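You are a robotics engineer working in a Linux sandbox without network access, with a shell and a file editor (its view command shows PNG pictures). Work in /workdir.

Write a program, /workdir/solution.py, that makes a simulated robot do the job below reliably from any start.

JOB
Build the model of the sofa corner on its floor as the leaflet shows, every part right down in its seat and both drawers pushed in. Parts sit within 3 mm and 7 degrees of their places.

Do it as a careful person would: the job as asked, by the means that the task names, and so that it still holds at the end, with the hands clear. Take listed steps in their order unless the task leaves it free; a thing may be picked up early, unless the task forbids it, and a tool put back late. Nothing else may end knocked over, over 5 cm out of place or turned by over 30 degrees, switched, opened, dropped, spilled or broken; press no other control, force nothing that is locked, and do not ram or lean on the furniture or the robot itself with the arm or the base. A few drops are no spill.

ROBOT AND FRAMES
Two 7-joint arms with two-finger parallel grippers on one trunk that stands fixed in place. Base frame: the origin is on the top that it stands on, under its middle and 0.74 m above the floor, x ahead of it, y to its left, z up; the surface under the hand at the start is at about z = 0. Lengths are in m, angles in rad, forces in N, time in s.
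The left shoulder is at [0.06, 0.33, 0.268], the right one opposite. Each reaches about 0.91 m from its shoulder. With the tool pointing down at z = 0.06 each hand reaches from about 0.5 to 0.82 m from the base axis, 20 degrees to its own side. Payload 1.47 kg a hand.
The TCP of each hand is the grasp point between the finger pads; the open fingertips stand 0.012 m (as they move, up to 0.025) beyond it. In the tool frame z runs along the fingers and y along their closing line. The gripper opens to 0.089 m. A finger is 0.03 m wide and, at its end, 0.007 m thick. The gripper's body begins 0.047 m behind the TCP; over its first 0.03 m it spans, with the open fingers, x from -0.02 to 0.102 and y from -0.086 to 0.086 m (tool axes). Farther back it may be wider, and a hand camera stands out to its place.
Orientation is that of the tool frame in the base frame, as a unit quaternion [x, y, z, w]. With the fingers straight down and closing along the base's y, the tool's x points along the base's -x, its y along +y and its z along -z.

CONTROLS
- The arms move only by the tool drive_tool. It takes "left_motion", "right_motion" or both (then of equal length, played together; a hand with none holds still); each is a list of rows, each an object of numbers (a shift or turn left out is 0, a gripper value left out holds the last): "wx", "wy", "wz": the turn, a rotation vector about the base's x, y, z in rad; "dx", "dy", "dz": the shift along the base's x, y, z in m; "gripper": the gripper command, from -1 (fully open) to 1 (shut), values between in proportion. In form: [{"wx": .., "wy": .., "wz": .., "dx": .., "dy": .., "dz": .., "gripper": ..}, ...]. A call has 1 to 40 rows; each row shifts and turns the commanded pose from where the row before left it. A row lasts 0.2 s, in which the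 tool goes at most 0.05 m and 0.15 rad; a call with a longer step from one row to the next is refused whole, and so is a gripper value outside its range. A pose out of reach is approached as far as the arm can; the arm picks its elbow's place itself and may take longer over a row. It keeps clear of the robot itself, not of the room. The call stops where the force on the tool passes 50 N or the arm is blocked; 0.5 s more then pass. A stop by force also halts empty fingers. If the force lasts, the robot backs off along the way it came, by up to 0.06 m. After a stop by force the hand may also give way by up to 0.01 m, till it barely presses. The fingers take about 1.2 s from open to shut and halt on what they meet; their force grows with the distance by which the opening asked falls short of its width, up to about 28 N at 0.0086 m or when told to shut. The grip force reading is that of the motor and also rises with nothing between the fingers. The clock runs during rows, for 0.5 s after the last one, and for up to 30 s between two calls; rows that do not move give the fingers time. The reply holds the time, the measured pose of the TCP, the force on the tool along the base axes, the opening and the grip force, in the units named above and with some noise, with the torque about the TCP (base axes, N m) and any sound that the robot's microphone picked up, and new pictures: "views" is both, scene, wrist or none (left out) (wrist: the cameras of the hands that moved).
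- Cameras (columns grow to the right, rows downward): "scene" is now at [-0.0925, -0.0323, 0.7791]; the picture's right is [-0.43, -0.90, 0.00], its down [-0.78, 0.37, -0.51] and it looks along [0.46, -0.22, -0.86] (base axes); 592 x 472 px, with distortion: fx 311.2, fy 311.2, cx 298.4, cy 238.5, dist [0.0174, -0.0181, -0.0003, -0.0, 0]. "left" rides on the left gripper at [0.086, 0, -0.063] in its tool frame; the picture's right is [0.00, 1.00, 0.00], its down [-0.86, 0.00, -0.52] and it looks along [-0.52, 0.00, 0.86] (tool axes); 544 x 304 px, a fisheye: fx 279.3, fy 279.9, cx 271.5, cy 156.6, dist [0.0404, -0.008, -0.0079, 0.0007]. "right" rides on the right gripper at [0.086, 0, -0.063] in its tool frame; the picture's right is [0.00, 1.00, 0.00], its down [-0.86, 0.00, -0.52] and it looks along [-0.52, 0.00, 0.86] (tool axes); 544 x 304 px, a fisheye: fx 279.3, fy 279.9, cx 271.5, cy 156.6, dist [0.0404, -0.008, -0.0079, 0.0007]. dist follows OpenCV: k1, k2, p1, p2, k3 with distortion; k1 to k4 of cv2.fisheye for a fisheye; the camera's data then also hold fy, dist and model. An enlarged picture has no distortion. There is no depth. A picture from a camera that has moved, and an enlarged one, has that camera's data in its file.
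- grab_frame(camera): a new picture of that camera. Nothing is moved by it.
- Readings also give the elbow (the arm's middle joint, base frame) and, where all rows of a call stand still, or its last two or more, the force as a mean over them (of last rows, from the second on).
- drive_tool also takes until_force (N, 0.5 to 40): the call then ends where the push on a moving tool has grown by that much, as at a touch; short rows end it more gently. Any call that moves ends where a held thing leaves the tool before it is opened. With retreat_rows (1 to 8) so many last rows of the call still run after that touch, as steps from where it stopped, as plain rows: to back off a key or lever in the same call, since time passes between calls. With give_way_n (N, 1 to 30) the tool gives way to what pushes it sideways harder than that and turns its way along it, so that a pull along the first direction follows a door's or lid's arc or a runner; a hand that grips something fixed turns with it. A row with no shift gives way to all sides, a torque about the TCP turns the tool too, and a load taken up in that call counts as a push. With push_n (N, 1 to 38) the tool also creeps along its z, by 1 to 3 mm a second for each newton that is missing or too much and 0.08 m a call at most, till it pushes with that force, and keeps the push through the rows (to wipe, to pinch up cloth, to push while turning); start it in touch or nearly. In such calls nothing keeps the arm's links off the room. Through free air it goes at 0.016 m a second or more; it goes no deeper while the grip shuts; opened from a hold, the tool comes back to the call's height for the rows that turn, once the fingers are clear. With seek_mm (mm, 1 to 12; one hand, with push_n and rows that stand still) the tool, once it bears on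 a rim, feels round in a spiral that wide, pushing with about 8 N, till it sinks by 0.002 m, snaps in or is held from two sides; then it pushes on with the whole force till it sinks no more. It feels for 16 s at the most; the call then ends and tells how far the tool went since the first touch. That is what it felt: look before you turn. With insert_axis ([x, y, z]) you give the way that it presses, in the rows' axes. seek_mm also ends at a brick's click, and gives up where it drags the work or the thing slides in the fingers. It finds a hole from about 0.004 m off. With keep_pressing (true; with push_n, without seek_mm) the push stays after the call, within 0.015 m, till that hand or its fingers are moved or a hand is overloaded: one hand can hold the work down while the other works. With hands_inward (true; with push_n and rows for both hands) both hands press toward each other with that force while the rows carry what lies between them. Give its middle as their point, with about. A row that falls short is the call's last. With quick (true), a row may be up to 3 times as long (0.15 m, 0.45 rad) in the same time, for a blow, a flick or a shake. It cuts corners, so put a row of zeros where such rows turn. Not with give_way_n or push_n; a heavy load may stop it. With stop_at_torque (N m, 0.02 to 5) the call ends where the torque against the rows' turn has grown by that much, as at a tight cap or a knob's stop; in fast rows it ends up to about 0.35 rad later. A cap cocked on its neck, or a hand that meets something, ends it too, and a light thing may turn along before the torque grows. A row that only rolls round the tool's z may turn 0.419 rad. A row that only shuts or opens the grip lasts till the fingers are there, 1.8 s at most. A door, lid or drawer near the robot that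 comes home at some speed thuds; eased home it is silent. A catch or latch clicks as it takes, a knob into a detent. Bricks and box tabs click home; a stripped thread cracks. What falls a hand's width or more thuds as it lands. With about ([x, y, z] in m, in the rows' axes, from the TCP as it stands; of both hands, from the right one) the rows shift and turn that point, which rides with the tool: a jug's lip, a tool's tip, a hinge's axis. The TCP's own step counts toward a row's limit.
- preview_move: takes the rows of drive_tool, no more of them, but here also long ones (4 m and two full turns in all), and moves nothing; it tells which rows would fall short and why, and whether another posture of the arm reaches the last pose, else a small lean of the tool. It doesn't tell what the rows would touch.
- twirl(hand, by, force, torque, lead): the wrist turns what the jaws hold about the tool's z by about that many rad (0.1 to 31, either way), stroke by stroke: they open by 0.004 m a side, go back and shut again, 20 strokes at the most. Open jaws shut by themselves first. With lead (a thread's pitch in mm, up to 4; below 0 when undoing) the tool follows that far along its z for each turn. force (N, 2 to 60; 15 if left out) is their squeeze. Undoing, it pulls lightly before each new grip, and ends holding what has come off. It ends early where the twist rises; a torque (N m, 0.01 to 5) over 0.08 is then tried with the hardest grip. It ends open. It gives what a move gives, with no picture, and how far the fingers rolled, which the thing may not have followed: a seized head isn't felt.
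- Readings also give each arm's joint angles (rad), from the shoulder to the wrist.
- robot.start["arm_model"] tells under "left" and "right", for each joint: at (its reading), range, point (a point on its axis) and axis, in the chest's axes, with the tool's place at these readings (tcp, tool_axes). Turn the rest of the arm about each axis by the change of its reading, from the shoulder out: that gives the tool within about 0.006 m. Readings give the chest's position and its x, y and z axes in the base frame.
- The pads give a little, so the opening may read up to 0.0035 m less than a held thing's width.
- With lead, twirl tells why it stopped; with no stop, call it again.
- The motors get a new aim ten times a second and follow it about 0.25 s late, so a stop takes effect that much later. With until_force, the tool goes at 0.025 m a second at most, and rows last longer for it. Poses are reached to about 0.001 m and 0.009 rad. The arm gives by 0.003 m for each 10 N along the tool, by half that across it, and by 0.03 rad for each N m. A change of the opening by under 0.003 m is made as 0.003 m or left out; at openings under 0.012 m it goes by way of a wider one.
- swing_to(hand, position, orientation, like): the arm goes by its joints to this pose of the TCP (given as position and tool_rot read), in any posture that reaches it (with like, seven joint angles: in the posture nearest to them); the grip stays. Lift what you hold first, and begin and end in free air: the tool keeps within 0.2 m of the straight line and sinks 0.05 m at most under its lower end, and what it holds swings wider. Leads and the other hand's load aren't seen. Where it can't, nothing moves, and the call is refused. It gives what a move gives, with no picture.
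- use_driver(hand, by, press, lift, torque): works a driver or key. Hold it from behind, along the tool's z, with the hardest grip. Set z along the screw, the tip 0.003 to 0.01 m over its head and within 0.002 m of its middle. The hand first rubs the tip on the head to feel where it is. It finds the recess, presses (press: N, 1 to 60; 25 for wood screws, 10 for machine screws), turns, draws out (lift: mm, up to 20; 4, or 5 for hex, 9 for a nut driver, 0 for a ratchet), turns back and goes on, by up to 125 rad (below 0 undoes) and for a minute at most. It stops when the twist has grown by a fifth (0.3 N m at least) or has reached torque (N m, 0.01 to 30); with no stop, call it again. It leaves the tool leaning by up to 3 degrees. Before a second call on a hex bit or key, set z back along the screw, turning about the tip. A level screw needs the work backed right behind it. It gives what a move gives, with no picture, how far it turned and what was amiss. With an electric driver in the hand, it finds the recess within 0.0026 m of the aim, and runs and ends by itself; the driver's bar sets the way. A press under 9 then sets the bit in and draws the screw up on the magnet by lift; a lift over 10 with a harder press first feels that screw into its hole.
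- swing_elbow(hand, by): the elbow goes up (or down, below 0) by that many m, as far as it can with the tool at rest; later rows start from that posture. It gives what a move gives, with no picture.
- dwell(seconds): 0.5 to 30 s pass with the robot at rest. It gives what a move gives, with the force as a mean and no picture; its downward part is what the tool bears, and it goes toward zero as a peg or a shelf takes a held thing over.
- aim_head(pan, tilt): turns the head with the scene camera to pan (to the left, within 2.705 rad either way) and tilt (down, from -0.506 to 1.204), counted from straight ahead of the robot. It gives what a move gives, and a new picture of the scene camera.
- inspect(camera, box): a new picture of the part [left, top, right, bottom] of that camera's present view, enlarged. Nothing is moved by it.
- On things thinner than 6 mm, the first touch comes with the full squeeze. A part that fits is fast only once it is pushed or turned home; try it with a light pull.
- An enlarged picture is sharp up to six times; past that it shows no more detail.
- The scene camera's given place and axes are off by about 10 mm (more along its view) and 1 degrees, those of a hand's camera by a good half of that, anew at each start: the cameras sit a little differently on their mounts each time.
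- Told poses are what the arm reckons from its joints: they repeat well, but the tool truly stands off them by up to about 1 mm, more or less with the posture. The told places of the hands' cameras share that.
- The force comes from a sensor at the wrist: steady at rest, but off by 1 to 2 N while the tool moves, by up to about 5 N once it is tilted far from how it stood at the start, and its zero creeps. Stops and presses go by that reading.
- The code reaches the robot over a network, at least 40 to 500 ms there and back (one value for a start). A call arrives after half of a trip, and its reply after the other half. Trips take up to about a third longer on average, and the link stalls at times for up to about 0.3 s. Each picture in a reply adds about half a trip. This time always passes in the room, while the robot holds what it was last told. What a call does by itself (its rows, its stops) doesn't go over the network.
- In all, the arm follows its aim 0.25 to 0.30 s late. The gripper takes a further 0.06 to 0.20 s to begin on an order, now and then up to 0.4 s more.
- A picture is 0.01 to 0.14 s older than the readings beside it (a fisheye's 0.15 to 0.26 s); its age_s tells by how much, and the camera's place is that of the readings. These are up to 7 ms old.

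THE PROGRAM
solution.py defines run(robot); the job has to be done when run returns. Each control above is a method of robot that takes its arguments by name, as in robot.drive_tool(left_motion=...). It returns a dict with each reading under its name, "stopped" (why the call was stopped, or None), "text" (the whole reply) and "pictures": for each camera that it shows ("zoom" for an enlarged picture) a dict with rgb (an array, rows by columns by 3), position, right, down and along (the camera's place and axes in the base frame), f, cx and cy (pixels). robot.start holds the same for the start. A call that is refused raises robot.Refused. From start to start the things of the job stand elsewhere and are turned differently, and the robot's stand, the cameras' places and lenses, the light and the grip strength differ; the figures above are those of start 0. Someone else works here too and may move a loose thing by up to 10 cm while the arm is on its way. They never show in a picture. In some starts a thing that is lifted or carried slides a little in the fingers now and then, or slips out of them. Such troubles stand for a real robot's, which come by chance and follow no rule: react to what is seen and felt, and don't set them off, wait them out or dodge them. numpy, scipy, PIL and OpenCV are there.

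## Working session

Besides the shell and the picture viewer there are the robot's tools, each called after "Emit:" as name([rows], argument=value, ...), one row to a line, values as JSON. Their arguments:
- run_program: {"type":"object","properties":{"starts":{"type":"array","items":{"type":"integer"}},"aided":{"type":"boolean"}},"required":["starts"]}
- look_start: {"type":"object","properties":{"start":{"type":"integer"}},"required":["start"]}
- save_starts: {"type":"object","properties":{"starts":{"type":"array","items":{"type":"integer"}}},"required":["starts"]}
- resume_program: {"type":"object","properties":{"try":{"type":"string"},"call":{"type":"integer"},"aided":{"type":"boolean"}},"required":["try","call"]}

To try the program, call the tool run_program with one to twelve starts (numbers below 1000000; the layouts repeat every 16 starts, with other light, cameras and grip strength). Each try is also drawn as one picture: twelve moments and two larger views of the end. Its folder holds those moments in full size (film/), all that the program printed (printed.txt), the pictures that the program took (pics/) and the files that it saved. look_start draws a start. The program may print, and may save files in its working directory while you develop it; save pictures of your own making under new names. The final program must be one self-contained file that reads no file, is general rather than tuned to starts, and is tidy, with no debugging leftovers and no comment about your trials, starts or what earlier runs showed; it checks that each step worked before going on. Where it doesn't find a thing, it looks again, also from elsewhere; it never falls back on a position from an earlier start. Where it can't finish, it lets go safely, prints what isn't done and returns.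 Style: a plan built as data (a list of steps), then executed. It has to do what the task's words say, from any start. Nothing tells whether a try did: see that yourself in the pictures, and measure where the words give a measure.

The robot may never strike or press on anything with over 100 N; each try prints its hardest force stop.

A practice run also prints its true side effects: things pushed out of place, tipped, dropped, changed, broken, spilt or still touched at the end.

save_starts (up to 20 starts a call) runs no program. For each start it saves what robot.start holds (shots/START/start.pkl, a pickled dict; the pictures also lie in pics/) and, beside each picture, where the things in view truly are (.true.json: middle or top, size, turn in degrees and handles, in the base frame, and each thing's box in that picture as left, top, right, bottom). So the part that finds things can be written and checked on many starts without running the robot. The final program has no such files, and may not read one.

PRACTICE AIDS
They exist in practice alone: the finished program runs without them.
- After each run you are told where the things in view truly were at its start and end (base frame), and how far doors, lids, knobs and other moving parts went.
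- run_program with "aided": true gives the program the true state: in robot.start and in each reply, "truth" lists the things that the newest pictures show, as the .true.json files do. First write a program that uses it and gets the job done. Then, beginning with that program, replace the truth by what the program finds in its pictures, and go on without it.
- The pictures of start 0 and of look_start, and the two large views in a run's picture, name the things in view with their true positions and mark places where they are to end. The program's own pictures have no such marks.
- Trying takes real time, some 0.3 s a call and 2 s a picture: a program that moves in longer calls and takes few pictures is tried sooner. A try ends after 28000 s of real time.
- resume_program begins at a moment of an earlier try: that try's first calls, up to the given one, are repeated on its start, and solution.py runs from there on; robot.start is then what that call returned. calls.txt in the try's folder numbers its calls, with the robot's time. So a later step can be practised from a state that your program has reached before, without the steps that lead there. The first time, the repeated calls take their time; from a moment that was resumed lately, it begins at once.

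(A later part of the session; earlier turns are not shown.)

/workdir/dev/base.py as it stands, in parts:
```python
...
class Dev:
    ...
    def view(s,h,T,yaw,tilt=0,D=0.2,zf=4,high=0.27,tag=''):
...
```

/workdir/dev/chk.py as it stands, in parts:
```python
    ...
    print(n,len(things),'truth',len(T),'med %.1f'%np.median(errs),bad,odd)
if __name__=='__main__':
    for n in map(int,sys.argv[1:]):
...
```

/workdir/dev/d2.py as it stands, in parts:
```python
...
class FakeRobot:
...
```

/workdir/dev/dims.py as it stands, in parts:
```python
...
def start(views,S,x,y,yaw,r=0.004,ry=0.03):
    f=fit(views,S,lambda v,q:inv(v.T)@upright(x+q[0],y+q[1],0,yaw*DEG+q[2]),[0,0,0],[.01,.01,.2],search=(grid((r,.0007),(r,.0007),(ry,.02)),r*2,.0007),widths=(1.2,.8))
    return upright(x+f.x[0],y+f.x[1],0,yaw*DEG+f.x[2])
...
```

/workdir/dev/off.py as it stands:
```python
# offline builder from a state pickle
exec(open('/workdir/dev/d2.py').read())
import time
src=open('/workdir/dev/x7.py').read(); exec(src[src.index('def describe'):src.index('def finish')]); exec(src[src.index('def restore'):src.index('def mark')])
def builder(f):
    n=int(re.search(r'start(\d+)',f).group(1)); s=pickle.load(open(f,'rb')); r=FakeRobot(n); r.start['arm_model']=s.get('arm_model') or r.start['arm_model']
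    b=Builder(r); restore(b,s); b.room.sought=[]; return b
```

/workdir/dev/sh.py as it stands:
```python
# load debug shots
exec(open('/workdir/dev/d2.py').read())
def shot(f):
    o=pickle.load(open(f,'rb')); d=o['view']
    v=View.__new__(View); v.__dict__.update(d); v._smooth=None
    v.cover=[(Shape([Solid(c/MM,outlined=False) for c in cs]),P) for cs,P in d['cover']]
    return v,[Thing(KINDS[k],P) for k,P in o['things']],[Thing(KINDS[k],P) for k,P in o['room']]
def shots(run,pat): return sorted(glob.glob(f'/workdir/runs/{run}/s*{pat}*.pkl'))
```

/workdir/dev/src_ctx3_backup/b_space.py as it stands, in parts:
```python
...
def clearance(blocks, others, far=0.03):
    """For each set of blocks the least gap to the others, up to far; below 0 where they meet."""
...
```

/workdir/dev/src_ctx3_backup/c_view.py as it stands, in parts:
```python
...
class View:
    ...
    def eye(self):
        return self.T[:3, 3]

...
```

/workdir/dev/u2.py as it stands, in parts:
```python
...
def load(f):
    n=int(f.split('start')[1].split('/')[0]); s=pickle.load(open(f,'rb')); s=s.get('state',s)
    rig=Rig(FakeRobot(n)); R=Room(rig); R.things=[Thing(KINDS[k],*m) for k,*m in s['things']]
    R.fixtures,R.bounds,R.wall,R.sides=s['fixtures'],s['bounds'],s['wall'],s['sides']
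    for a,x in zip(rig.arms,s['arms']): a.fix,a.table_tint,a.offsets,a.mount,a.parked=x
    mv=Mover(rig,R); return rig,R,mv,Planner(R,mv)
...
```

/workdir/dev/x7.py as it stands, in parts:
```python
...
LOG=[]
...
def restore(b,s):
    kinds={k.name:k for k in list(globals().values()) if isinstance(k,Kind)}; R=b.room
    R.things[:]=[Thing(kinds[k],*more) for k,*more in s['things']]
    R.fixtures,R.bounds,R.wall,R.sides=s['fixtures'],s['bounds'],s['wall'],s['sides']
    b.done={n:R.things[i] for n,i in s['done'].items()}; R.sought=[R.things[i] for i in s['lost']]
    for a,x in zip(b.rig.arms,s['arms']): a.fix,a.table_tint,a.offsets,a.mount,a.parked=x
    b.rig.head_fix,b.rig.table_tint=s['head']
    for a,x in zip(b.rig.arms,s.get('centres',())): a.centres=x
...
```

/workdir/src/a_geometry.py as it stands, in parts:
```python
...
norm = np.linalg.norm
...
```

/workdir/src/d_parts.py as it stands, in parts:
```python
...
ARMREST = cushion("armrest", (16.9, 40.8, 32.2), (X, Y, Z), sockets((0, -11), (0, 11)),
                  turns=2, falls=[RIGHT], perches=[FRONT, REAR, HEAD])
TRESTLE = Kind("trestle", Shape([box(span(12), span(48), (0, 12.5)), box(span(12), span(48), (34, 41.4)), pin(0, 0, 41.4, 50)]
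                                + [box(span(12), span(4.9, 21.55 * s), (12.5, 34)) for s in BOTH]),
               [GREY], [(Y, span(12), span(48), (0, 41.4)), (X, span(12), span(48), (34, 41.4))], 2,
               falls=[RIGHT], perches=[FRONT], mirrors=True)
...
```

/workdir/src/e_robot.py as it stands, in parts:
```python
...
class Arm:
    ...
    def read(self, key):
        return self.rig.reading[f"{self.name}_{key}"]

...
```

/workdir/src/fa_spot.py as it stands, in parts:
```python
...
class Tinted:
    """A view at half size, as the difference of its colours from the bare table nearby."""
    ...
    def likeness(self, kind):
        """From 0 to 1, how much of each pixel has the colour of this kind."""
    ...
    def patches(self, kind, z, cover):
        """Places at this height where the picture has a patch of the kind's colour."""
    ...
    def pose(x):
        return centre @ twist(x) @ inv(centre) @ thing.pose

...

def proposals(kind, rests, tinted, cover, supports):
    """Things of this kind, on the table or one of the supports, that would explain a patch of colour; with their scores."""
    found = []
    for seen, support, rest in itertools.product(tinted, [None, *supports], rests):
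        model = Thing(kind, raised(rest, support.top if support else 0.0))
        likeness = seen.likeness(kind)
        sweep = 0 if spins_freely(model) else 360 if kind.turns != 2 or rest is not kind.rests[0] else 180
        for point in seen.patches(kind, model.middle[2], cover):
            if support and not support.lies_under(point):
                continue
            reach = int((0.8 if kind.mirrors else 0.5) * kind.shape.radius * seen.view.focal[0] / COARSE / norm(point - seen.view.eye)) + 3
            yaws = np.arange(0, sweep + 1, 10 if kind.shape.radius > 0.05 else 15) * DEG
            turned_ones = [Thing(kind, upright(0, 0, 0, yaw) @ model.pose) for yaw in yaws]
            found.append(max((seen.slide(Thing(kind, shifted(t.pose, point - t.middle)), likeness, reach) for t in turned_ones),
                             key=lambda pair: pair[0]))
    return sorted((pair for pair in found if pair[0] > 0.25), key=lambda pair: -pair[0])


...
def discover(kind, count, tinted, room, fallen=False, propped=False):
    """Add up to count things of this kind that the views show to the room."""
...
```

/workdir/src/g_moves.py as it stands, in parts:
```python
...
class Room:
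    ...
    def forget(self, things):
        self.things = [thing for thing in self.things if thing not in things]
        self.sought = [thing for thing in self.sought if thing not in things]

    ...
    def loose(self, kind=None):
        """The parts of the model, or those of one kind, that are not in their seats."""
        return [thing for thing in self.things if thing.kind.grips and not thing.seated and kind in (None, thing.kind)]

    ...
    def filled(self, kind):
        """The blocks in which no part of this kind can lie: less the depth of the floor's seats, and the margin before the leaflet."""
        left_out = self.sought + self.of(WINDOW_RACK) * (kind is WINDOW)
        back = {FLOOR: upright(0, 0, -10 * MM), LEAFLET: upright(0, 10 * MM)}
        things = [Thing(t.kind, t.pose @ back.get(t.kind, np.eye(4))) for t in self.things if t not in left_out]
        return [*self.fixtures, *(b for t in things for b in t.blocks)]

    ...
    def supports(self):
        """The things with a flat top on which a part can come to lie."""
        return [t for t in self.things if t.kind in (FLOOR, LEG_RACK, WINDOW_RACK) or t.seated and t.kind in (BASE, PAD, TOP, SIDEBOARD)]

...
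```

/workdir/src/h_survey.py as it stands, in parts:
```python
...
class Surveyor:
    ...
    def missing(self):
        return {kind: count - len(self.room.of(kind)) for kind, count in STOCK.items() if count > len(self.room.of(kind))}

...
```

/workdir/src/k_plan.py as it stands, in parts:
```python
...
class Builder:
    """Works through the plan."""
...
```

View /workdir/pics/m.png

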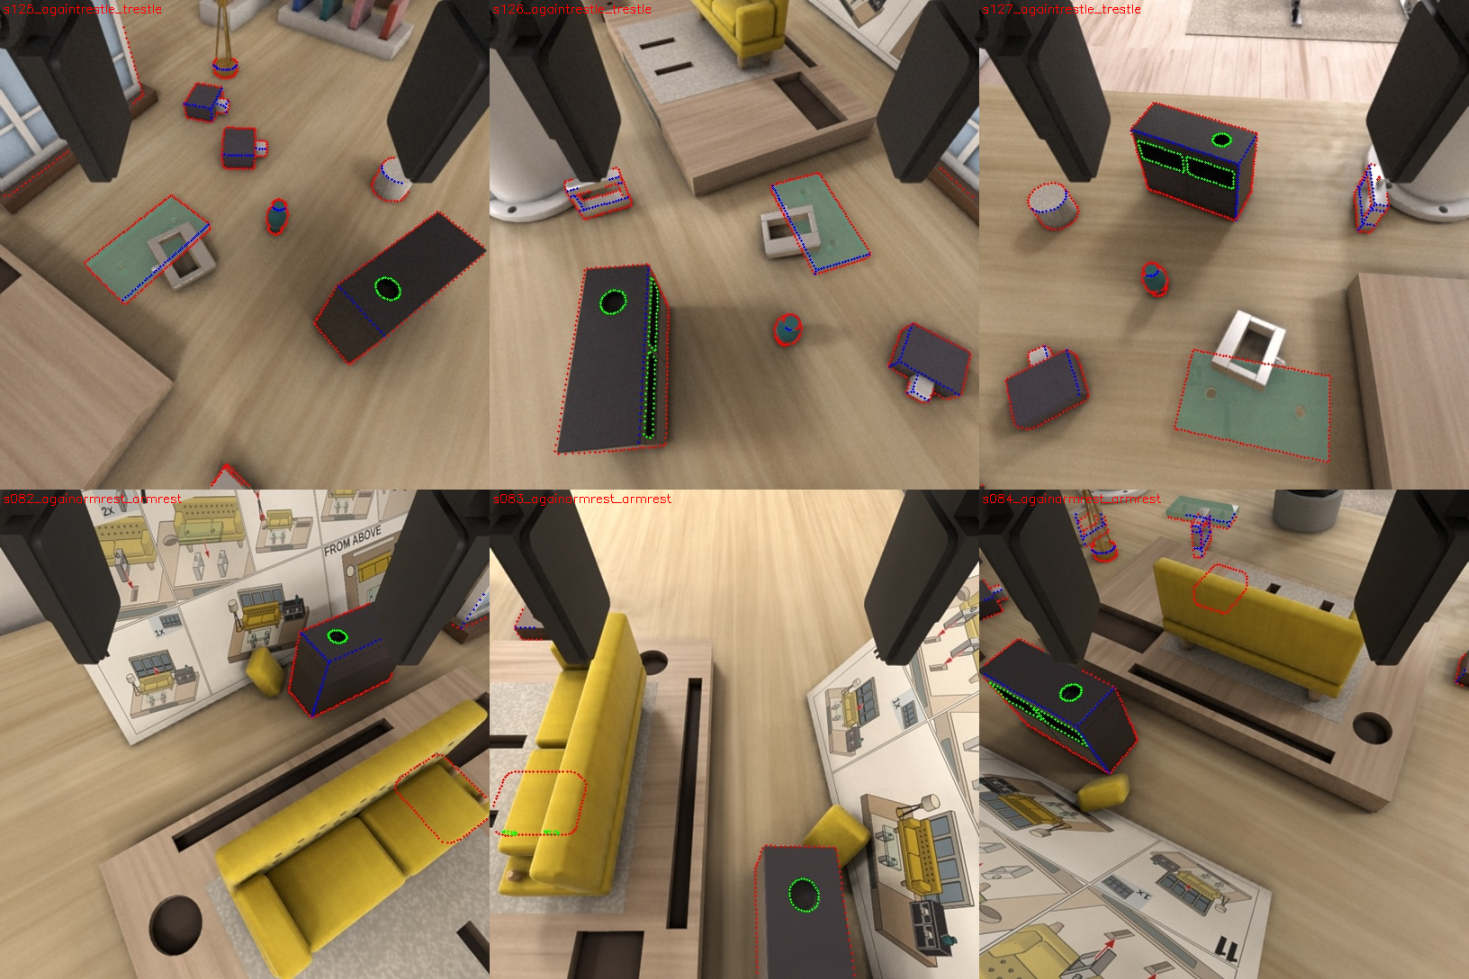

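```bash
cd /workdir && cat dev/d2.py; grep -l "discover(" dev/*.py | head -20; cat src/f_sight.py; sed -n 1,200p src/g_moves.py | grep -n "class Room" ; grep -n "class Room" src/*.py
```

```text
# offline access to survey2.pkl
exec(open('/workdir/dev/chk.py').read().split("if __name__")[0])
LOG=[]
class FakeRobot:
    class Refused(Exception): pass
    def __init__(s,n): s.start=pickle.load(open(f'/workdir/shots/{n%16}/start.pkl','rb'))
def load2(n,views=True):
    o=pickle.load(open(latest(n),'rb'))
    rig=Rig(FakeRobot(n)); room=Room(rig); room.things=[Thing(KINDS[k],P) for k,P in o['room']]
    T=[]
    if views:
        for d in o['views']:
            v=View.__new__(View); v.__dict__.update(d); v._smooth=None
            v.cover=[(Shape([Solid(c/MM,outlined=False) for c in cs]),P) for cs,P in d['cover']]
            k=0 if 'tool' not in d else 1+int(norm(v.eye[:2]-rig.arms[1].chain.foot[:2])<norm(v.eye[:2]-rig.arms[0].chain.foot[:2]))
            T.append(Tinted(v,o['tint'][k]))
    return rig,room,T
dev/aa4.py
dev/aa6.py
dev/q7.py
dev/s12.py
dev/solution_clean_051.py
dev/t2.py


# ---------------------------------------------------------------------------
# Finding the floor, and setting the cameras right by it
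# ---------------------------------------------------------------------------

FLOOR_TOP = FLOOR.shape.high[2]


def plan_view(view, image, low, high, z, cell):
    """The picture as seen from straight above, rows along x and columns along y; and where it is known."""
    x, y = np.meshgrid(np.arange(low[0], high[0], cell), np.arange(low[1], high[1], cell), indexing="ij")
    local = apply(inv(view.T), np.stack([x, y, np.full_like(x, z)], -1))
    pixels = view.pixel(local)
    return sample(image, pixels), view.holds(pixels) & (local[..., 2] > 0)


def spot_floor(view, middle, reach, yaws):
    """The pose at which the pattern of the floor's dark holes fits the picture best."""
    cell, half = 3 * MM, 85
    low = np.array(middle[:2]) - reach - half * cell
    grey, known = plan_view(view, view.smooth.mean(2), low, 2 * np.array(middle[:2]) - low, FLOOR_TOP, cell)
    around = cv2.morphologyEx(grey, cv2.MORPH_CLOSE, np.ones((21, 21)))
    dark = (np.clip(1.3 - 1.5 * grey / (around + 1), 0, 0.8) * known).astype(np.float32)
    best = (-np.inf, None)
    for yaw in yaws:
        pattern = np.zeros((2 * half + 1, 2 * half + 1), np.float32)
        for hole in FLOOR.shape.holes:
            corners = apply(upright(0, 0, 0, yaw), hole)[:, 1::-1] * MM / cell + half
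            cv2.fillConvexPoly(pattern, np.round(corners * 8).astype(np.int32), 1.0, shift=3)
        pattern = cv2.GaussianBlur(pattern, (0, 0), 1.0) - cv2.GaussianBlur(pattern, (0, 0), 5.0)
        _, score, _, (column, row) = cv2.minMaxLoc(cv2.matchTemplate(dark, pattern, cv2.TM_CCORR))
        if score > best[0]:
            best = score, upright(*(low + (np.array([row, column]) + half) * cell), 0, yaw)
    return best[1]


def fit_freely(view, shape, pose, slack, widths, cover=(), search=None):
    """Fit all six freedoms of a pose in one view; returns the pose and the fit."""
    found = fit([view], shape, lambda v, x: inv(v.T) @ pose @ twist(x), np.zeros(6), slack, cover, search, widths)
    return pose @ twist(found.x), found


def fit_near(view, shape, pose, slack, cover):
    """Fit a pose that is known about as well as a hand's camera is, searching round it if need be."""
    widths, steps = (1.2, 0.7, 0.4, 0.3), grid((4 * MM, 0.5 * MM), (4 * MM, 0.5 * MM), *[(0, 1)] * 4)
    near = fit_freely(view, shape, pose, slack, widths, cover)
    if near[1].match > 0.85:
        return near
    far = fit_freely(view, shape, pose, slack, widths, cover, (steps, 6 * MM, 0.6 * MM))
    return far if far[1].match > near[1].match + 0.1 else near


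def floor_error(view, floor, cover):
    """The move by which a view from a hand shows the floor off its place; and the fit."""
    seen, found = fit_near(view, LANDMARKS, floor, np.array([1.5, 1.5, 0.7, 2, 2, 4]) * MM, cover)
    return seen @ inv(floor), found


def sight_floor(view, guess, reach, turn):
    """The floor's pose in a view of a camera that may still be off by a centimetre, and the fit."""
    pose = spot_floor(view, guess[:3, 3], reach, yaw_of(guess) + grid((turn, 2 * DEG))[:, 0])
    for widths in ((4, 3, 2, 1.5), (1.2, 0.8, 0.6, 0.5)):
        pose, found = fit_freely(view, FLOOR.shape, pose, [0.02] * 3 + [0.04] * 3, widths)
    return pose, found


def solve_fix(sightings, floor, slack):
    """From (told camera, floor in the camera's frame) pairs: the camera's fix, the floor, and the misfit of each."""
    marks = np.array(rectangle(20, -20, 30, 240, 160)) * MM

    def misfits(x):
        true = apply(floor @ upright(x[6], x[7], 0, x[8]), marks)
        return np.array([apply(told @ twist(x[:6]) @ local, marks) - true for told, local in sightings])

    x = least_squares(lambda x: np.r_[misfits(x).ravel() / (0.3 * MM), x / slack], np.zeros(9), loss="soft_l1", x_scale=MM).x
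    return twist(x[:6]), floor @ upright(x[6], x[7], 0, x[8]), norm(misfits(x), axis=2).mean(1)


def calibrate(views, floor):
    """A hand camera's fix from its views of the floor; also the floor and each view's misfit."""
    slack = np.array([0.01] * 3 + [0.015] * 3 + [0.03, 0.03, 0.05])
    fix, sightings = np.eye(4), {}
    for index in [*range(len(views))] * 3:
        view = views[index]
        view.T = view.told @ fix
        fits = [fit_freely(view, FLOOR.shape, floor, [0.003] * 3 + [0.006] * 3, (1.5, 1.0, 0.7, 0.5, 0.4, 0.3))]
        if fits[0][1].match < 0.96:
            fits.append(sight_floor(view, floor, 0.04, 4 * DEG))
        pose, found = max(fits, key=lambda pair: pair[1].match)
        sightings.pop(index, None)
        if found.match > 0.9:
            sightings[index] = view.told, inv(view.T) @ pose
        if sightings:
            fix, floor, misfits = solve_fix(list(sightings.values()), floor, slack)
    return fix, floor, misfits if sightings else []
41:class Room:
src/g_moves.py:41:class Room:
```

```bash
cd /workdir && cat src/g_moves.py src/c_view.py
```

```text
# ---------------------------------------------------------------------------
# What stands on the table, and the arms' ways through it
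# ---------------------------------------------------------------------------

TABLE = block((-500, 1500), (-1500, 1500), (-100, 0))
UNKNOWN_HEIGHT = 160    # mm: how tall things are taken to be until they are known
UPWARD, ACROSS, DOWNWARD = slice(0, 7), slice(6, 31), slice(30, 37)


def pointing_down(position, yaw, tilt=0.0):
    """A tool frame whose camera looks toward yaw; tilt raises its view."""
    return upright(*position, yaw) @ frame(turn=(0, -tilt, 0)) @ DOWN


def ways(foot, start, goal):
    """Paths from one tool frame to another, cheapest first: up, round the arm's foot at one height, and down."""
    along = np.r_[np.zeros(6), np.linspace(0, 1, 25), np.ones(6)]
    ends = np.array([start[:3, 3], goal[:3, 3]]) - foot
    bearing = np.interp(along, (0, 1), np.arctan2(ends[:, 1], ends[:, 0]))
    radius = np.interp(along, (0, 1), norm(ends[:, :2], axis=1))
    short = yaw_of(goal @ inv(start))
    options = []
    for turn in (short, short - np.copysign(2 * np.pi, short)):
        rest = turn_of(upright(0, 0, 0, -turn) @ goal @ inv(start))
        turns = Rotation.from_rotvec(np.outer(along, turn * UP)) * Rotation.from_rotvec(np.outer(along, rest))
        path = np.tile(np.eye(4), (len(along), 1, 1))
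        path[:, :3, :3] = turns.as_matrix() @ start[:3, :3]
        low, high = np.sort(ends[:, 2])
        levels = [(low + rise, 0.1 - rise / 4) for rise in (0, 0.03, 0.06, 0.11) if low + rise < high - 0.02]
        levels += [(high + rise, rise) for rise in (0, 0.025, 0.05, 0.09, 0.14, 0.21)]
        for (level, rise), bulge in itertools.product(levels, (0, 0.08, -0.08, 0.16)):
            r = radius + bulge * np.sqrt(np.abs(np.sin(np.pi * along)))
            z = np.interp(np.arange(len(along)), (0, 6, 30, 36), (ends[0, 2], level, level, ends[1, 2]))
            path[:, :3, 3] = foot + np.c_[r * np.cos(bearing), r * np.sin(bearing), z]
            options.append((rise + 0.6 * abs(bulge) + 0.04 * abs(turn), path.copy()))
    return np.array([path for _, path in sorted(options, key=lambda option: option[0])])


class Room:
    """The things known to be on the table, and the blocks of what is only to be kept clear of."""

    def __init__(self, rig):
        self.things, self.bounds, self.fixtures = [], [], [TABLE, *TRUNK]
        self.fixtures += [arm.chain.column for arm in rig.arms]
        self.wall, self.sides = 1500, (0, 0)
        self.sought = []        # parts that have to be looked for again
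        self.losses = []        # parts as they were thought to stand when they were looked for

    def forget(self, things):
        self.things = [thing for thing in self.things if thing not in things]
        self.sought = [thing for thing in self.sought if thing not in things]

    def of(self, kind):
        return [thing for thing in self.things if thing.kind is kind]

    def loose(self, kind=None):
        """The parts of the model, or those of one kind, that are not in their seats."""
        return [thing for thing in self.things if thing.kind.grips and not thing.seated and kind in (None, thing.kind)]

    def times_lost(self, thing):
        return sum(other.kind is thing.kind and alike(other, thing, 10 * MM, 20 * DEG) for other in self.losses)

    @property
    def floor(self):
        return self.of(FLOOR)[0]

    def blocks(self, without=()):
        return [*self.fixtures, *self.bounds, *(b for t in self.things if t not in without for b in t.blocks)]

    def filled(self, kind):
        """The blocks in which no part of this kind can lie: less the depth of the floor's seats, and the margin before the leaflet."""
        left_out = self.sought + self.of(WINDOW_RACK) * (kind is WINDOW)
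        back = {FLOOR: upright(0, 0, -10 * MM), LEAFLET: upright(0, 10 * MM)}
        things = [Thing(t.kind, t.pose @ back.get(t.kind, np.eye(4))) for t in self.things if t not in left_out]
        return [*self.fixtures, *(b for t in things for b in t.blocks)]

    def fence(self):
        """Keep clear of the wall, and of whatever stands to either side of the known things."""
        ahead, across, _ = np.vstack([thing.corners for thing in self.things if not thing.seated]).T / MM
        self.sides = min(self.sides[0], across.min() - 65), max(self.sides[1], across.max() + 65)
        self.wall = max(self.wall, ahead.max() + 5)
        self.bounds = [block((self.wall, 1500), (-1500, 1500), (0, 1500))]
        for side in (-1500, self.sides[0]), (self.sides[1], 1500):
            self.bounds += [block((-100, self.wall), side, (0, UNKNOWN_HEIGHT)), block((self.wall - 150, self.wall), side, (0, 280))]

    def add_wall(self, leaflet):
        self.wall = apply(leaflet.pose, (0, 0.175, 0))[0] / MM
        self.bounds = [block((self.wall, 1500), (-1500, 1500), (0, 1500))]

    def supports(self):
        """The things with a flat top on which a part can come to lie."""
        return [t for t in self.things if t.kind in (FLOOR, LEG_RACK, WINDOW_RACK) or t.seated and t.kind in (BASE, PAD, TOP, SIDEBOARD)]

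    def cover(self, without=()):
        return [(t.kind.shape, t.pose) for t in self.things if t not in without and t not in self.sought]


class Mover:
    """Plans and makes the arms' moves. One arm works while the other is parked."""

    def __init__(self, rig, room):
        self.rig, self.room = rig, room

    def robot_blocks(self, arm):
        """The trunk, the parked arm, and this one's own column."""
        other = self.rig.other(arm)
        parked = np.vstack([other.chain.links(other.parking)[0],
                            carried(other.chain.forward(other.parking)[0][0], hand_blocks(OPEN))])
        parked[1:, 4, 0] += 0.008
        return [*TRUNK, *parked, arm.chain.column]

    def obstacles(self, arm, without=()):
        return [*self.room.blocks(without), *self.robot_blocks(arm)]

    def arm_room(self, arm, q, obstacles):
        """The least of the links' clearance and of the joints' leeway (0.1 rad counting as 0.01 m)."""
        flat = q.reshape(-1, 7)
        links = clearance(arm.chain.links(flat)[:, 4:], obstacles) - 0.004
        return np.minimum(links, 0.1 * (arm.chain.leeway(flat) - 0.03)).reshape(q.shape[:-1])

    def routes(self, arm, start, q, goal, gap=OPEN, load=None):
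        """The open paths to a tool frame with their last postures. load is a thing and its pose in the tool frame."""
        obstacles = self.obstacles(arm, load[:1] if load else ())
        paths = ways(arm.chain.foot, start, goal)
        aside = np.minimum(*(norm(paths[..., :2, 3] - end[:2, 3], axis=2) for end in (start, goal)))
        need = np.full(aside.shape, 1 * MM)
        need[:, ACROSS] = np.minimum(3 * MM + 0.3 * aside[:, ACROSS], 12 * MM)
        room = clearance(carried(paths, hand_blocks(gap)), obstacles) - need
        room[:, :6] -= np.minimum(room[:, :1] - 1 * MM, 0)
        if load:
            cargo = carried(paths[:, 6:] @ load[1], load[0].kind.bulk)
            room[:, 6:] = np.minimum(room[:, 6:], clearance(cargo, obstacles) - need[:, 6:])
        paths = paths[room.min(1) >= 0]
        if not len(paths):
            return []
        postures, miss = arm.chain.follow(paths, q)
        room = self.arm_room(arm, postures, obstacles)
        good = (miss < 1 * MM) & (room[:, -1] >= 0) & (room.min(1) >= np.minimum(room[:, 0] - 2 * MM, 0))
        return list(zip(paths[good], postures[good, -1]))

    def go(self, arm, goal, gap=OPEN, load=None):
        """Bring the tool to a frame; False if there is no way."""
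        self.park(self.rig.other(arm))
        for path, _ in self.routes(arm, arm.aim, arm.q, goal, gap, load)[:6]:
            if arm.can_follow(path[1:]):
                stopped = arm.drive(path[UPWARD], path[ACROSS], path[DOWNWARD], rest=2, pace=0.03 if load else 0.045,
                                    grip=None if load else gap)
                if stopped:
                    raise Trouble(f"the {arm.name} arm was stopped: {stopped}")
                return True
        return False

    def rise(self, arm):
        """Bring the empty hand up to where it can swing."""
        high = arm.chain.forward(arm.chain.above(arm.aim))[0][0]
        climb = high[2, 3] - arm.aim[2, 3]
        if climb < 0.02:
            return
        if norm((arm.aim[:3, 3] - arm.chain.foot)[:2]) > 0.3 and arm.can_follow([raised(arm.aim, climb)]):
            arm.drive(raised(arm.aim, climb), rest=0)
        elif not self.go(arm, high, arm.gap):
            arm.drive(raised(shifted(arm.aim, -0.06 * arm.aim[:3, 2]), 0.08), rest=0)

    def approaches(self, arm, goal, gap):
        """The routes to a tool frame from the poised posture above it."""
        above = arm.chain.above(goal)
        return self.routes(arm, arm.chain.forward(above)[0][0], above, goal, gap)

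    def visit(self, arm, goal, gap=OPEN):
        """Bring the empty hand to a tool frame from a fresh posture above it; False if there is no way."""
        if not self.approaches(arm, goal, gap):
            return False
        self.park(self.rig.other(arm))
        self.rise(arm)
        arm.swing(arm.chain.above(goal))
        if self.go(arm, goal, gap):
            return True
        arm.set_gap(gap)        # the robot's preview takes the fingers as they stand
        return self.go(arm, goal, gap)

    def line(self, arm, start, q, goal):
        """The posture at the end of a straight move, or None if the arm can't make it."""
        path = np.array(paced([start, goal], 0.02))
        postures, miss = arm.chain.follow(path[None], q)
        return postures[0, -1] if miss[0] < 1 * MM and self.arm_room(arm, postures, self.obstacles(arm)).min() >= 0 else None

    def park(self, arm):
        if not arm.parked:
            self.rise(arm)
            arm.swing(arm.parking)
            arm.parked = True

    def park_both(self):
        """Park first the arm that has less far to go."""
        for arm in sorted(self.rig.arms, key=lambda a: abs(a.q[0] - a.parking[0])):
            self.park(arm)

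    @property
    def working_arms(self):
        return [arm for arm in self.rig.arms if arm.table_tint is not None]


# ---------------------------------------------------------------------------
# Pictures, and the fit of shapes to their edges
# ---------------------------------------------------------------------------

class View:
    """A picture with its camera; fix is the camera's true frame in its told one."""

    def __init__(self, picture, fix=np.eye(4), cover=()):
        self.rgb = picture.get("rgb")
        self.size = np.array(self.rgb.shape[1::-1])
        axes = np.array([picture["right"], picture["down"], picture["along"]]).T
        self.told = frame(picture["position"], Rotation.from_matrix(axes).as_matrix())
        self.T = self.told @ fix
        self.focal = np.array([picture["f"], picture.get("fy", picture["f"])])
        self.centre = np.array([picture["cx"], picture["cy"]])
        self.lens, self.dist = picture.get("model"), picture.get("dist")
        self.cover = list(cover)
        self.bounds = np.array([(0, 0), self.size - 1], float)
        self._smooth = None

    @property
    def eye(self):
        return self.T[:3, 3]

    def pixel(self, local):
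        """Pixels of points given in the camera's frame."""
        side, depth = local[..., :2], local[..., 2:]
        if self.lens == "fisheye":
            off = np.maximum(norm(side, axis=-1, keepdims=True), 1e-9)
            angle = np.arctan2(off, depth)
            plane = side / off * angle * np.polyval([*self.dist[3::-1], 1], np.minimum(angle ** 2, 1.7))
        else:
            plane = side / np.maximum(depth, 1e-4)
            if self.lens:
                plane = plane * np.polyval([*self.dist[1::-1], 1], np.minimum(dot(plane, plane), 2))[..., None]
        return plane * self.focal + self.centre

    def project(self, points):
        return self.pixel(apply(inv(self.T), points))

    def holds(self, pixels, margin=0):
        return ((pixels > self.bounds[0] + margin) & (pixels < self.bounds[1] - margin)).all(-1)

    def covered(self, points, cover=()):
        """Which points lie behind the fingers or other known things."""
        hit = np.zeros(len(points), bool)
        for shape, T in [*self.cover, *cover]:
            hit |= shape.blocks(apply(inv(T), self.eye), apply(inv(T), points))
        return hit

    @property
    def smooth(self):
        if self._smooth is None:
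            self._smooth = cv2.GaussianBlur(self.rgb.astype(np.float32), (0, 0), 0.8)
        return self._smooth


def sample(image, pixels):
    pixels = np.atleast_3d(pixels).astype(np.float32) if pixels.ndim == 3 else pixels[None].astype(np.float32)
    return cv2.remap(image, pixels[..., 0], pixels[..., 1], cv2.INTER_LINEAR, borderMode=cv2.BORDER_REPLICATE)


class Edges:
    """The contour of a shape in one view, with the picture's edge strength across it."""

    def __init__(self, view, shape, local, reach, cover=(), count=220):
        eye = inv(local)[:3, 3]
        self.view = view
        self.scale = view.focal[0] / norm(apply(local, shape.middle))
        self.step = max(3 / self.scale, min(shape.radius * 9 / count, 9 / self.scale))
        points, outward, share, kind = shape.contour(eye, self.step)
        pixels = view.pixel(apply(local, points))
        keep = view.holds(pixels, 3)
        ray = unit(points - eye)
        for side in (-1, 1):
            probes = points + side * 0.7 * MM * outward - 1.5 * MM * ray
            keep[keep] = ~view.covered(apply(view.T @ local, probes[keep]), cover)
        self.seen = share[keep].sum() / max(share.sum(), 1e-9)
        self.points, self.share, self.kind, self.pixels = points[keep], share[keep], kind[keep], pixels[keep]
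        tangent = np.cross(outward, ray)[keep]
        along = unit(view.pixel(apply(local, self.points + 1e-4 * tangent)) - self.pixels)
        self.normal = along[:, ::-1] * (1, -1)
        out = view.pixel(apply(local, self.points + 1e-4 * outward[keep])) - self.pixels
        self.normal *= np.sign(dot(self.normal, out))[:, None]
        half = int(reach * self.scale) + 4
        self.offsets = np.arange(-half, half + 1.0)
        self.strength = np.zeros((len(self.points), len(self.offsets)))
        if len(self.points):
            line = self.pixels[:, None] + self.offsets[:, None] * self.normal[:, None]
            colour = sum(sample(view.smooth, line + k * along[:, None]) for k in (-2.0, 0.0, 2.0)) / 3 + 12
            slope = np.gradient(colour, axis=1) / norm(colour.mean(1) + 12, axis=1)[:, None, None]
            shade = dot(slope, unit(colour))
            tint = norm(slope - shade[..., None] * unit(colour), axis=2)
            self.strength = np.hypot(shade, 4 * tint)
            self.strength[self.kind == HOLE] = np.maximum(shade[self.kind == HOLE], 0)

    def moved(self, local):
        """How far the points go along their normals (pixels) with the shape at another place."""
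        return dot(self.view.pixel(apply(local, self.points)) - self.pixels, self.normal)

    def peaks(self, width):
        """Per point the best edge near the contour: its offset and how distinct it is (0 to 1)."""
        s = self.strength
        crest = (s[:, 1:-1] >= s[:, :-2]) & (s[:, 1:-1] > s[:, 2:])
        merit = crest * distinct(s[:, 1:-1]) * np.exp(-0.5 * (self.offsets[1:-1] / width) ** 2)
        rows, best = np.arange(len(s)), merit.argmax(1) + 1
        left, top, right = s[rows, best - 1], s[rows, best], s[rows, best + 1]
        fine = 0.5 * (right - left) / np.maximum(2 * top - left - right, 1e-9)
        return self.offsets[best] + np.clip(fine, -0.5, 0.5), distinct(top) * (merit.max(1) > 0)

    def ridge(self, blur):
        """The edge strength less its surroundings, smoothed by so many pixels."""
        s = distinct(self.strength).astype(np.float32)
        wide = [cv2.GaussianBlur(s, (2 * int(3 * w) + 1, 1), w, borderType=cv2.BORDER_REPLICATE)
                for w in (blur, 3 * blur + 3)]
        return wide[0] - 0.7 * wide[1]


def distinct(strength):
    return strength ** 2 / (strength ** 2 + 0.016 ** 2)


@dataclass
class Fit:
    x: np.ndarray
    match: float            # share of the contour that lies on an edge of the picture
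    seen: float             # share of the contour that is in view
    spread: np.ndarray      # standard error of x
    evidence: float = 0.0   # length of the contour that lies on edges, less that which doesn't (m)


def fit(views, shape, place, x, slack, cover=(), search=None, widths=(1.2, 0.7, 0.4, 0.3, 0.3)):
    """Find the numbers x for which the shape at place(view, x), in the camera's frame, lies on the edges.

    slack tells how far each number may be off, search gives a grid of steps to try first.
    """
    x, slack = np.array(x, float), np.array(slack, float)
    prior = x.copy()

    def linear(reach):
        edges = [Edges(v, shape, place(v, x), reach, cover) for v in views]
        edges = [e for e in edges if len(e.points) > 5]
        rates = [np.stack([e.moved(place(e.view, x + 1e-4 * d)) for d in np.eye(len(x))], 1) / 1e-4 for e in edges]
        return edges, rates

    if search is not None:
        steps, reach, blur = search
        merit = -0.002 * ((steps / slack) ** 2).sum(1)
        edges, rates = linear(reach)
        for e, rate in zip(edges, rates):
            at = np.clip(np.round(steps @ rate.T - e.offsets[0]), 0, len(e.offsets) - 1).astype(int)
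            values = e.ridge(max(1.0, blur * e.scale))[np.arange(len(rate)), at]
            merit += values @ e.share / e.share.sum() / len(edges)
        x += steps[merit.argmax()]
    result = Fit(x, 0.0, 0.0, slack)
    for width in widths:
        edges, rates = linear(3 * width * MM)
        if not edges:
            return Fit(x, 0.0, 0.0, slack)
        soft = np.concatenate([np.full(len(e.points), max(width * MM * e.scale, 1.0)) for e in edges])
        found = [e.peaks(max(width * MM * e.scale, 1.0)) for e in edges]
        offset, clear = (np.concatenate(c) for c in zip(*found))
        share, rate = np.concatenate([e.share for e in edges]), np.vstack(rates)
        step = np.zeros(len(x))
        for _ in range(4):
            weight = 0.3 * share * clear / (1 + ((offset - rate @ step) / (0.7 * soft)) ** 2) ** 2
            hold = (rate.T * weight) @ rate + np.diag(slack ** -2.0)
            step = np.linalg.solve(hold, (rate.T * weight) @ offset + (prior - x) / slack ** 2)
        x = x + step
        on = clear * (np.abs(offset - rate @ step) < 0.5 + soft)
        length = np.concatenate([e.share * e.step for e in edges])
        result = Fit(x, on @ share / share.sum(), max(e.seen for e in edges), np.sqrt(np.diag(inv(hold))), (2 * on - 1) @ length)
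    return result


def grid(*axes):
    """All steps for a search, from (range either way, spacing) for each number."""
    ticks = [np.arange(-round(r / s), round(r / s) + 1) * s for r, s in axes]
    return np.stack(np.meshgrid(*ticks, indexing="ij"), -1).reshape(-1, len(axes))
```

```bash
cd /workdir && cat dev/aa6.py; cat dev/aa4.py | head -60; ls runs/*/s*_again*.pkl 2>/dev/null | wc -l; df -h /workdir | tail -1
```

```text
import re
exec(open('/workdir/dev/off.py').read()); exec(open('/workdir/dev/sh.py').read().split("read())\n")[1])
b=builder('/workdir/runs/058_start74/state_1946.7.pkl')
V=[shot(f)[0] for f in shots('058_start74','again')[-3:]]
T=[Tinted(v,b.rig.arms[1].table_tint) for v in V]
t=discover(TRESTLE,1,T,b.room,True,True)[0]; pickle.dump(t.pose,open('/workdir/dev/lean.pkl','wb'))
print(t.corners[:,2].min(),unpropped(t).round(3))
obstacles=b.room.blocks([t])[1:]
steps = grid((0.09, 0.015), (0.09, 0.015), (0, 1))
sweeps = np.array([[frame(share * step) for share in np.linspace(0, 1, 8)] for step in steps if 0.02 < norm(step) < 0.11])
gaps = clearance(carried(sweeps @ raised(t.pose, 2 * MM), t.kind.bulk), obstacles)
ok=(gaps >= np.minimum(gaps[:, :1] - 0.2 * MM, 4 * MM)).all(1); print(gaps[0,0],ok.sum(),(sweeps[ok,-1,:2,3]*1e3).astype(int).tolist())
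sw=b.planner.sweeps(t); print(len(sw))
for sweep in sw:
    tools,costs=shoving_tools(t,unit(sweep[-1,:3,3])); n=[(sweep[-1,:2,3]*1e3).astype(int).tolist(),len(tools)]
    for along in sweep:
        room=hand_room(raised(along@tools,4*MM),[0.0],obstacles); tools=tools[room>2.5*MM]
    n.append(len(tools))
    if len(tools): n.append(round(hand_room(tools,[0.0],b.mover.robot_blocks(b.rig.arms[1]),0.03).max()*1e3))
    print(n,end=' ')
import re
exec(open('/workdir/dev/off.py').read()); exec(open('/workdir/dev/sh.py').read().split("read())\n")[1])
b=builder('/workdir/runs/058_start74/state_1946.7.pkl'); print(b.surveyor.missing())
V=[shot(f)[0] for f in shots('058_start74','again')[-3:]]
T=[Tinted(v,b.rig.arms[1].table_tint) for v in V]
t0=time.time()
found=discover(TRESTLE,1,T,b.room,True,True); print(time.time()-t0)
for m,t in sorted(LOG[-1][1],key=lambda p:-p[0]): print(round(m,2),t.middle*1e3,t.pose[2,:3],t.info)
sheet([overlay(v,[(t.kind.shape,t.pose) for t in found],2,crop=60) for v in V],3,cell=400)
for bold in (False,True):
    b.planner.begin(bold); t0=time.time(); c=b.planner.choose(found,b.target(b.undone[0])); print(c and (c.purpose,describe(c),c.landing[:3,3]*1e3),time.time()-t0)
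2236
/dev/vda        252G   26G   56G  32% /
```

```bash
cd /workdir && cat dev/sh.py && cat dev/chk.py | head -40 && cat > dev/ab1.py <<'EOF'
import re,sys
exec(open('/workdir/dev/off.py').read()); exec(open('/workdir/dev/sh.py').read().split("read())\n")[1])
def group(run,first,n,kind):
    fs=[f for f in shots(run,'again') if first<=int(re.search(r'/s(\d+)_',f).group(1))<first+n]
    o=pickle.load(open(fs[0],'rb')); s=o['state']
    num=int(re.search(r'start(\d+)',fs[0]).group(1)); r=FakeRobot(num); b=Builder(r); restore(b,s); b.room.sought=[]
    V=[shot(f)[0] for f in fs]
    def tint(v):
        if not hasattr(v,'tool'): return b.rig.table_tint
        return b.rig.arms[int(norm(v.eye[:2]-b.rig.arms[1].chain.foot[:2])<norm(v.eye[:2]-b.rig.arms[0].chain.foot[:2]))].table_tint
    return b,V,[Tinted(v,tint(v)) for v in V]
if __name__=='__main__':
  for run,first,kind in (('060_start106',125,TRESTLE),('060_start84',82,ARMREST)):
    b,V,T=group(run,first,3,kind)
    b.room.forget([t for t in b.room.loose(kind) if t.fallen])
    print(run,b.surveyor.missing())
    cover=b.room.cover()
    for seen in T: print('patches',(seen.patches(kind,0.01,cover)*1e3).round().tolist(),'uncovered',(seen.patches(kind,0.01,[])*1e3).round().tolist())
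    for propped in (False,True):
        P=proposals(kind,kind.leans if propped else kind.rests,T,cover,b.room.supports())
        print('proposals',len(P))
        for s,t in P[:14]: print('  ',round(s,2),(t.middle*1e3).round(),t.pose[2,:3].round(2),round(clearance(t.blocks,b.room.filled(kind))*1e3))
        t0=time.time(); found=discover(kind,1,T,b.room,True,propped); print(time.time()-t0); b.room.forget(found)
        for m,t in sorted(LOG[-1][1],key=lambda p:-p[0]): print(round(m,2),t.middle*1e3,t.pose[2,:3],t.info)
    ims=[np.hstack([cv2.resize(s.view.rgb,s.tint.shape[1::-1]),cv2.cvtColor(np.uint8(255*s.likeness(kind)),cv2.COLOR_GRAY2RGB)]) for s in T]
    cv2.imwrite(f'/workdir/pics/like_{kind.name}.png',np.vstack(ims)[...,::-1])
EOF
python dev/ab1.py
```

```text
# load debug shots
exec(open('/workdir/dev/d2.py').read())
def shot(f):
    o=pickle.load(open(f,'rb')); d=o['view']
    v=View.__new__(View); v.__dict__.update(d); v._smooth=None
    v.cover=[(Shape([Solid(c/MM,outlined=False) for c in cs]),P) for cs,P in d['cover']]
    return v,[Thing(KINDS[k],P) for k,P in o['things']],[Thing(KINDS[k],P) for k,P in o['room']]
def shots(run,pat): return sorted(glob.glob(f'/workdir/runs/{run}/s*{pat}*.pkl'))
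# compare survey2.pkl rooms with truth
exec(open('/workdir/dev/data.py').read())
KINDS={k.name:k for k in list(globals().values()) if isinstance(k,Kind)}
def latest(n,name='survey2.pkl'): return sorted(glob.glob(f'/workdir/runs/*_start{n}/{name}'))[-1]
def truth(n):
    if n!=9: return dataset(n)['things']
    things=[]
    for f in glob.glob(f'/workdir/shots/{n}/pics/*.true.json'):
        for t in json.load(open(f))['things']:
            if t['name'] in NAMES and not any(x.kind is NAMES[t['name']] and norm(x.pose[:2,3]-t['centre'][:2])<0.008 for x in things):
                th=Thing(NAMES[t['name']],upright(*t['centre'][:2],max(0,t['foot_top_z'][0]),t['yaw']*DEG)); th.tilt=t['tilt']; things.append(th)
    return things
def compare(n,things):
    T=truth(n); bad=[]; errs=[]
    for t in T:
        c=[x for x in things if x.kind is t.kind]
        if not c: bad.append(f'{t.kind.name} missing'); continue
        x=min(c,key=lambda x:norm(x.middle[:2]-t.pose[:2,3])); d=norm(x.middle[:2]-t.pose[:2,3])*1e3
        dy=0 if t.kind.turns==ROUND else wrap((yaw_of(x.pose)-yaw_of(t.pose))*t.kind.turns)/t.kind.turns/DEG
        errs.append(d)
        if d>3 or abs(dy)>4 or (x.pose[2,2]<0.9)!=(t.tilt>20): bad.append(f'{t.kind.name} d{d:.1f} yaw{dy:.0f} up{x.pose[2,2]:.1f} tilt{t.tilt}')
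    odd=[f'{x.kind.name} lying {x.middle[:2].round(2)}' for x in things if x.pose[2,2]<0.9]
    print(n,len(things),'truth',len(T),'med %.1f'%np.median(errs),bad,odd)
if __name__=='__main__':
    for n in map(int,sys.argv[1:]):
        o=pickle.load(open(latest(n),'rb')); compare(n,[Thing(KINDS[k],P) for k,P in o['room']])
060_start106 {Kind(name='trestle', shape=<__main__.Shape object at 0x7f743caa4e20>, colours=[(-0.07, -0.14, 0.1)], grips=[(1, (-6.0, 6.0), (-24.0, 24.0), (0, 41.4)), (0, (-6.0, 6.0), (-24.0, 24.0), (34, 41.4))], turns=2, falls=[(1, 0, 0)], perches=[(0, -1, 0)], mirrors=True, seated_shape=<__main__.Shape object at 0x7f743caa4e20>): 1}
patches [[269.0, -498.0, 10.0], [270.0, -536.0, 10.0], [268.0, -948.0, 10.0], [325.0, -952.0, 10.0]] uncovered [[269.0, -498.0, 10.0], [270.0, -536.0, 10.0], [139.0, -708.0, 10.0], [476.0, -532.0, 10.0], [284.0, -669.0, 10.0], [364.0, -706.0, 10.0], [482.0, -673.0, 10.0], [540.0, -715.0, 10.0], [268.0, -948.0, 10.0], [325.0, -952.0, 10.0]]
patches [[246.0, -522.0, 10.0], [271.0, -527.0, 10.0]] uncovered [[89.0, -587.0, 10.0], [281.0, -669.0, 10.0], [100.0, -559.0, 10.0], [246.0, -522.0, 10.0], [271.0, -527.0, 10.0], [120.0, -401.0, 10.0], [476.0, -509.0, 10.0], [229.0, -258.0, 10.0], [313.0, -262.0, 10.0], [552.0, -277.0, 10.0], [230.0, -119.0, 10.0]]
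patches [[266.0, -495.0, 10.0], [265.0, -532.0, 10.0], [-70.0, -502.0, 10.0], [-73.0, -562.0, 10.0]] uncovered [[266.0, -495.0, 10.0], [279.0, -671.0, 10.0], [265.0, -532.0, 10.0], [129.0, -717.0, 10.0], [96.0, -385.0, 10.0], [39.0, -533.0, 10.0], [22.0, -582.0, 10.0], [9.0, -619.0, 10.0], [-70.0, -502.0, 10.0], [-73.0, -562.0, 10.0]]
proposals 43
   0.78 [ 265. -506.    6.] [-1.  0.  0.] -8
   0.61 [ 264. -508.    6.] [-1.  0.  0.] -8
   0.56 [ 257. -527.   24.] [0. 1. 0.] -8
   0.55 [ 245. -518.   24.] [0. 1. 0.] 0
   0.55 [ 246. -519.   24.] [0. 1. 0.] 0
   0.52 [ 261. -510.    6.] [-1.  0.  0.] -8
   0.52 [ 259. -509.    6.] [-1.  0.  0.] -8
   0.52 [ 246. -519.   25.] [0. 0. 1.] -2
   0.51 [ 265. -530.   24.] [0. 1. 0.] -8
   0.5 [ 245. -545.   24.] [0. 1. 0.] 0
   0.49 [ 233. -541.   24.] [0. 1. 0.] 0
   0.47 [ 258. -527.   25.] [0. 0. 1.] -8
   0.47 [ 245. -520.   25.] [0. 0. 1.] -1
   0.44 [ 119. -404.   25.] [0. 0. 1.] -12
11.204893350601196
proposals 97
   0.53 [ 119. -418.   21.] [-0.71  0.71  0.  ] -13
   0.52 [ 112. -419.   21.] [-0.71 -0.71  0.  ] -13
   0.47 [ 132. -430.   29.] [ 0.   -0.71 -0.71] -5
   0.46 [ 254. -625.   29.] [ 0.   -0.71 -0.71] 0
   0.45 [ 257. -508.   21.] [-0.71  0.71  0.  ] 0
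   0.43 [ 419. -537.   38.] [-0.71  0.    0.71] 4
   0.43 [ 256. -503.   29.] [ 0.   -0.71 -0.71] 0
   0.43 [ 117. -417.   19.] [-0.71  0.   -0.71] -9
   0.43 [ 249. -531.   19.] [-0.71  0.   -0.71] -5
   0.43 [ 315. -652.   29.] [ 0.   -0.71 -0.71] -13
   0.43 [ 121. -417.   22.] [-0.71  0.    0.71] -13
   0.42 [ 249. -531.   19.] [-0.71  0.   -0.71] -5
   0.42 [ 263. -499.   21.] [-0.71 -0.71  0.  ] -8
   0.42 [ 255. -513.   21.] [-0.71 -0.71  0.  ] 0
13.263617992401123
060_start84 {Kind(name='armrest', shape=<__main__.Shape object at 0x7f743caa4d10>, colours=[(0.03, 0.8, 0.0)], grips=[(0, (-8.45, 8.45), (-17.4, 17.4), (3.0, 29.200000000000003)), (1, (-5.449999999999999, 5.449999999999999), (-20.4, 20.4), (3.0, 29.200000000000003)), (2, (-5.449999999999999, 5.449999999999999), (-17.4, 17.4), (0, 32.2))], turns=2, falls=[(1, 0, 0)], perches=[(0, -1, 0), (0, 1, 0), (0, 0, 1)], mirrors=False, seated_shape=<__main__.Shape object at 0x7f743caa4d10>): 1}
patches [[524.0, 32.0, 10.0]] uncovered [[309.0, 152.0, 10.0], [311.0, 111.0, 10.0], [350.0, 154.0, 10.0], [312.0, 66.0, 10.0], [381.0, 151.0, 10.0], [312.0, 28.0, 10.0], [383.0, 108.0, 10.0], [316.0, -28.0, 10.0], [383.0, 86.0, 10.0], [382.0, -100.0, 10.0], [568.0, 133.0, 10.0], [524.0, 32.0, 10.0], [602.0, -14.0, 10.0], [611.0, -197.0, 10.0]]
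patches [[520.0, 47.0, 10.0]] uncovered [[301.0, 9.0, 10.0], [345.0, 11.0, 10.0], [575.0, 12.0, 10.0], [276.0, 41.0, 10.0], [579.0, 43.0, 10.0], [520.0, 47.0, 10.0], [345.0, 49.0, 10.0], [276.0, 95.0, 10.0], [552.0, 159.0, 10.0], [277.0, 189.0, 10.0], [308.0, 267.0, 10.0]]
patches [[514.0, 32.0, 10.0]] uncovered [[554.0, -11.0, 10.0], [514.0, 32.0, 10.0], [311.0, 151.0, 10.0], [314.0, 65.0, 10.0], [233.0, 146.0, 10.0], [309.0, -32.0, 10.0], [234.0, 49.0, 10.0], [243.0, -90.0, 10.0], [239.0, -200.0, 10.0]]
proposals 62
   0.8 [518.  34.  16.] [0. 0. 1.] -12
   0.8 [518.  34.  16.] [-0.  0. -1.] -12
   0.76 [515.  36.  20.] [0. 1. 0.] -9
   0.76 [515.  36.  20.] [ 0. -1.  0.] -9
   0.75 [519.  40.  20.] [0. 1. 0.] -12
   0.75 [519.  40.  20.] [ 0. -1.  0.] -12
   0.68 [519.  40.   8.] [-1.  0.  0.] -17
   0.65 [526.  29.   8.] [-1.  0.  0.] -19
   0.6 [518.  42.  16.] [0. 0. 1.] -12
   0.6 [518.  42.  16.] [-0.  0. -1.] -12
   0.57 [516.  34.  16.] [0. 0. 1.] -12
   0.57 [516.  34.  16.] [-0.  0. -1.] -12
   0.54 [518.  40.  20.] [0. 1. 0.] -12
   0.54 [518.  40.  20.] [ 0. -1.  0.] -12
5.882882833480835
0.42 [343.41  40.89  98.  ] [0. 0. 1.] ([0.93], 0.79)
0.42 [343.41  40.9   98.  ] [0. 0. 1.] ([0.9], 0.79)
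0.24 [335.03  38.92  90.35] [-1.  0.  0.] ([0.87], 0.6)
proposals 78
   0.77 [517.  35.  19.] [-0.71  0.71  0.  ] -14
   0.77 [517.  35.  19.] [-0.71 -0.71  0.  ] -14
   0.76 [519.  34.  15.] [-0.71  0.    0.71] -14
   0.76 [519.  34.  15.] [-0.71  0.   -0.71] -14
   0.74 [513.  40.  24.] [ 0.   -0.71  0.71] -8
   0.74 [513.  40.  24.] [ 0.   -0.71 -0.71] -8
   0.73 [521.  42.  19.] [-0.71  0.71  0.  ] -14
   0.73 [521.  42.  19.] [-0.71 -0.71  0.  ] -14
   0.66 [518.  43.  15.] [-0.71  0.    0.71] -14
   0.66 [518.  43.  15.] [-0.71  0.   -0.71] -14
   0.64 [514.  34.  19.] [-0.71  0.71  0.  ] -14
   0.64 [514.  34.  19.] [-0.71 -0.71  0.  ] -14
   0.63 [515.  34.  15.] [-0.71  0.    0.71] -14
   0.63 [515.  34.  15.] [-0.71  0.   -0.71] -14
8.022918939590454
```

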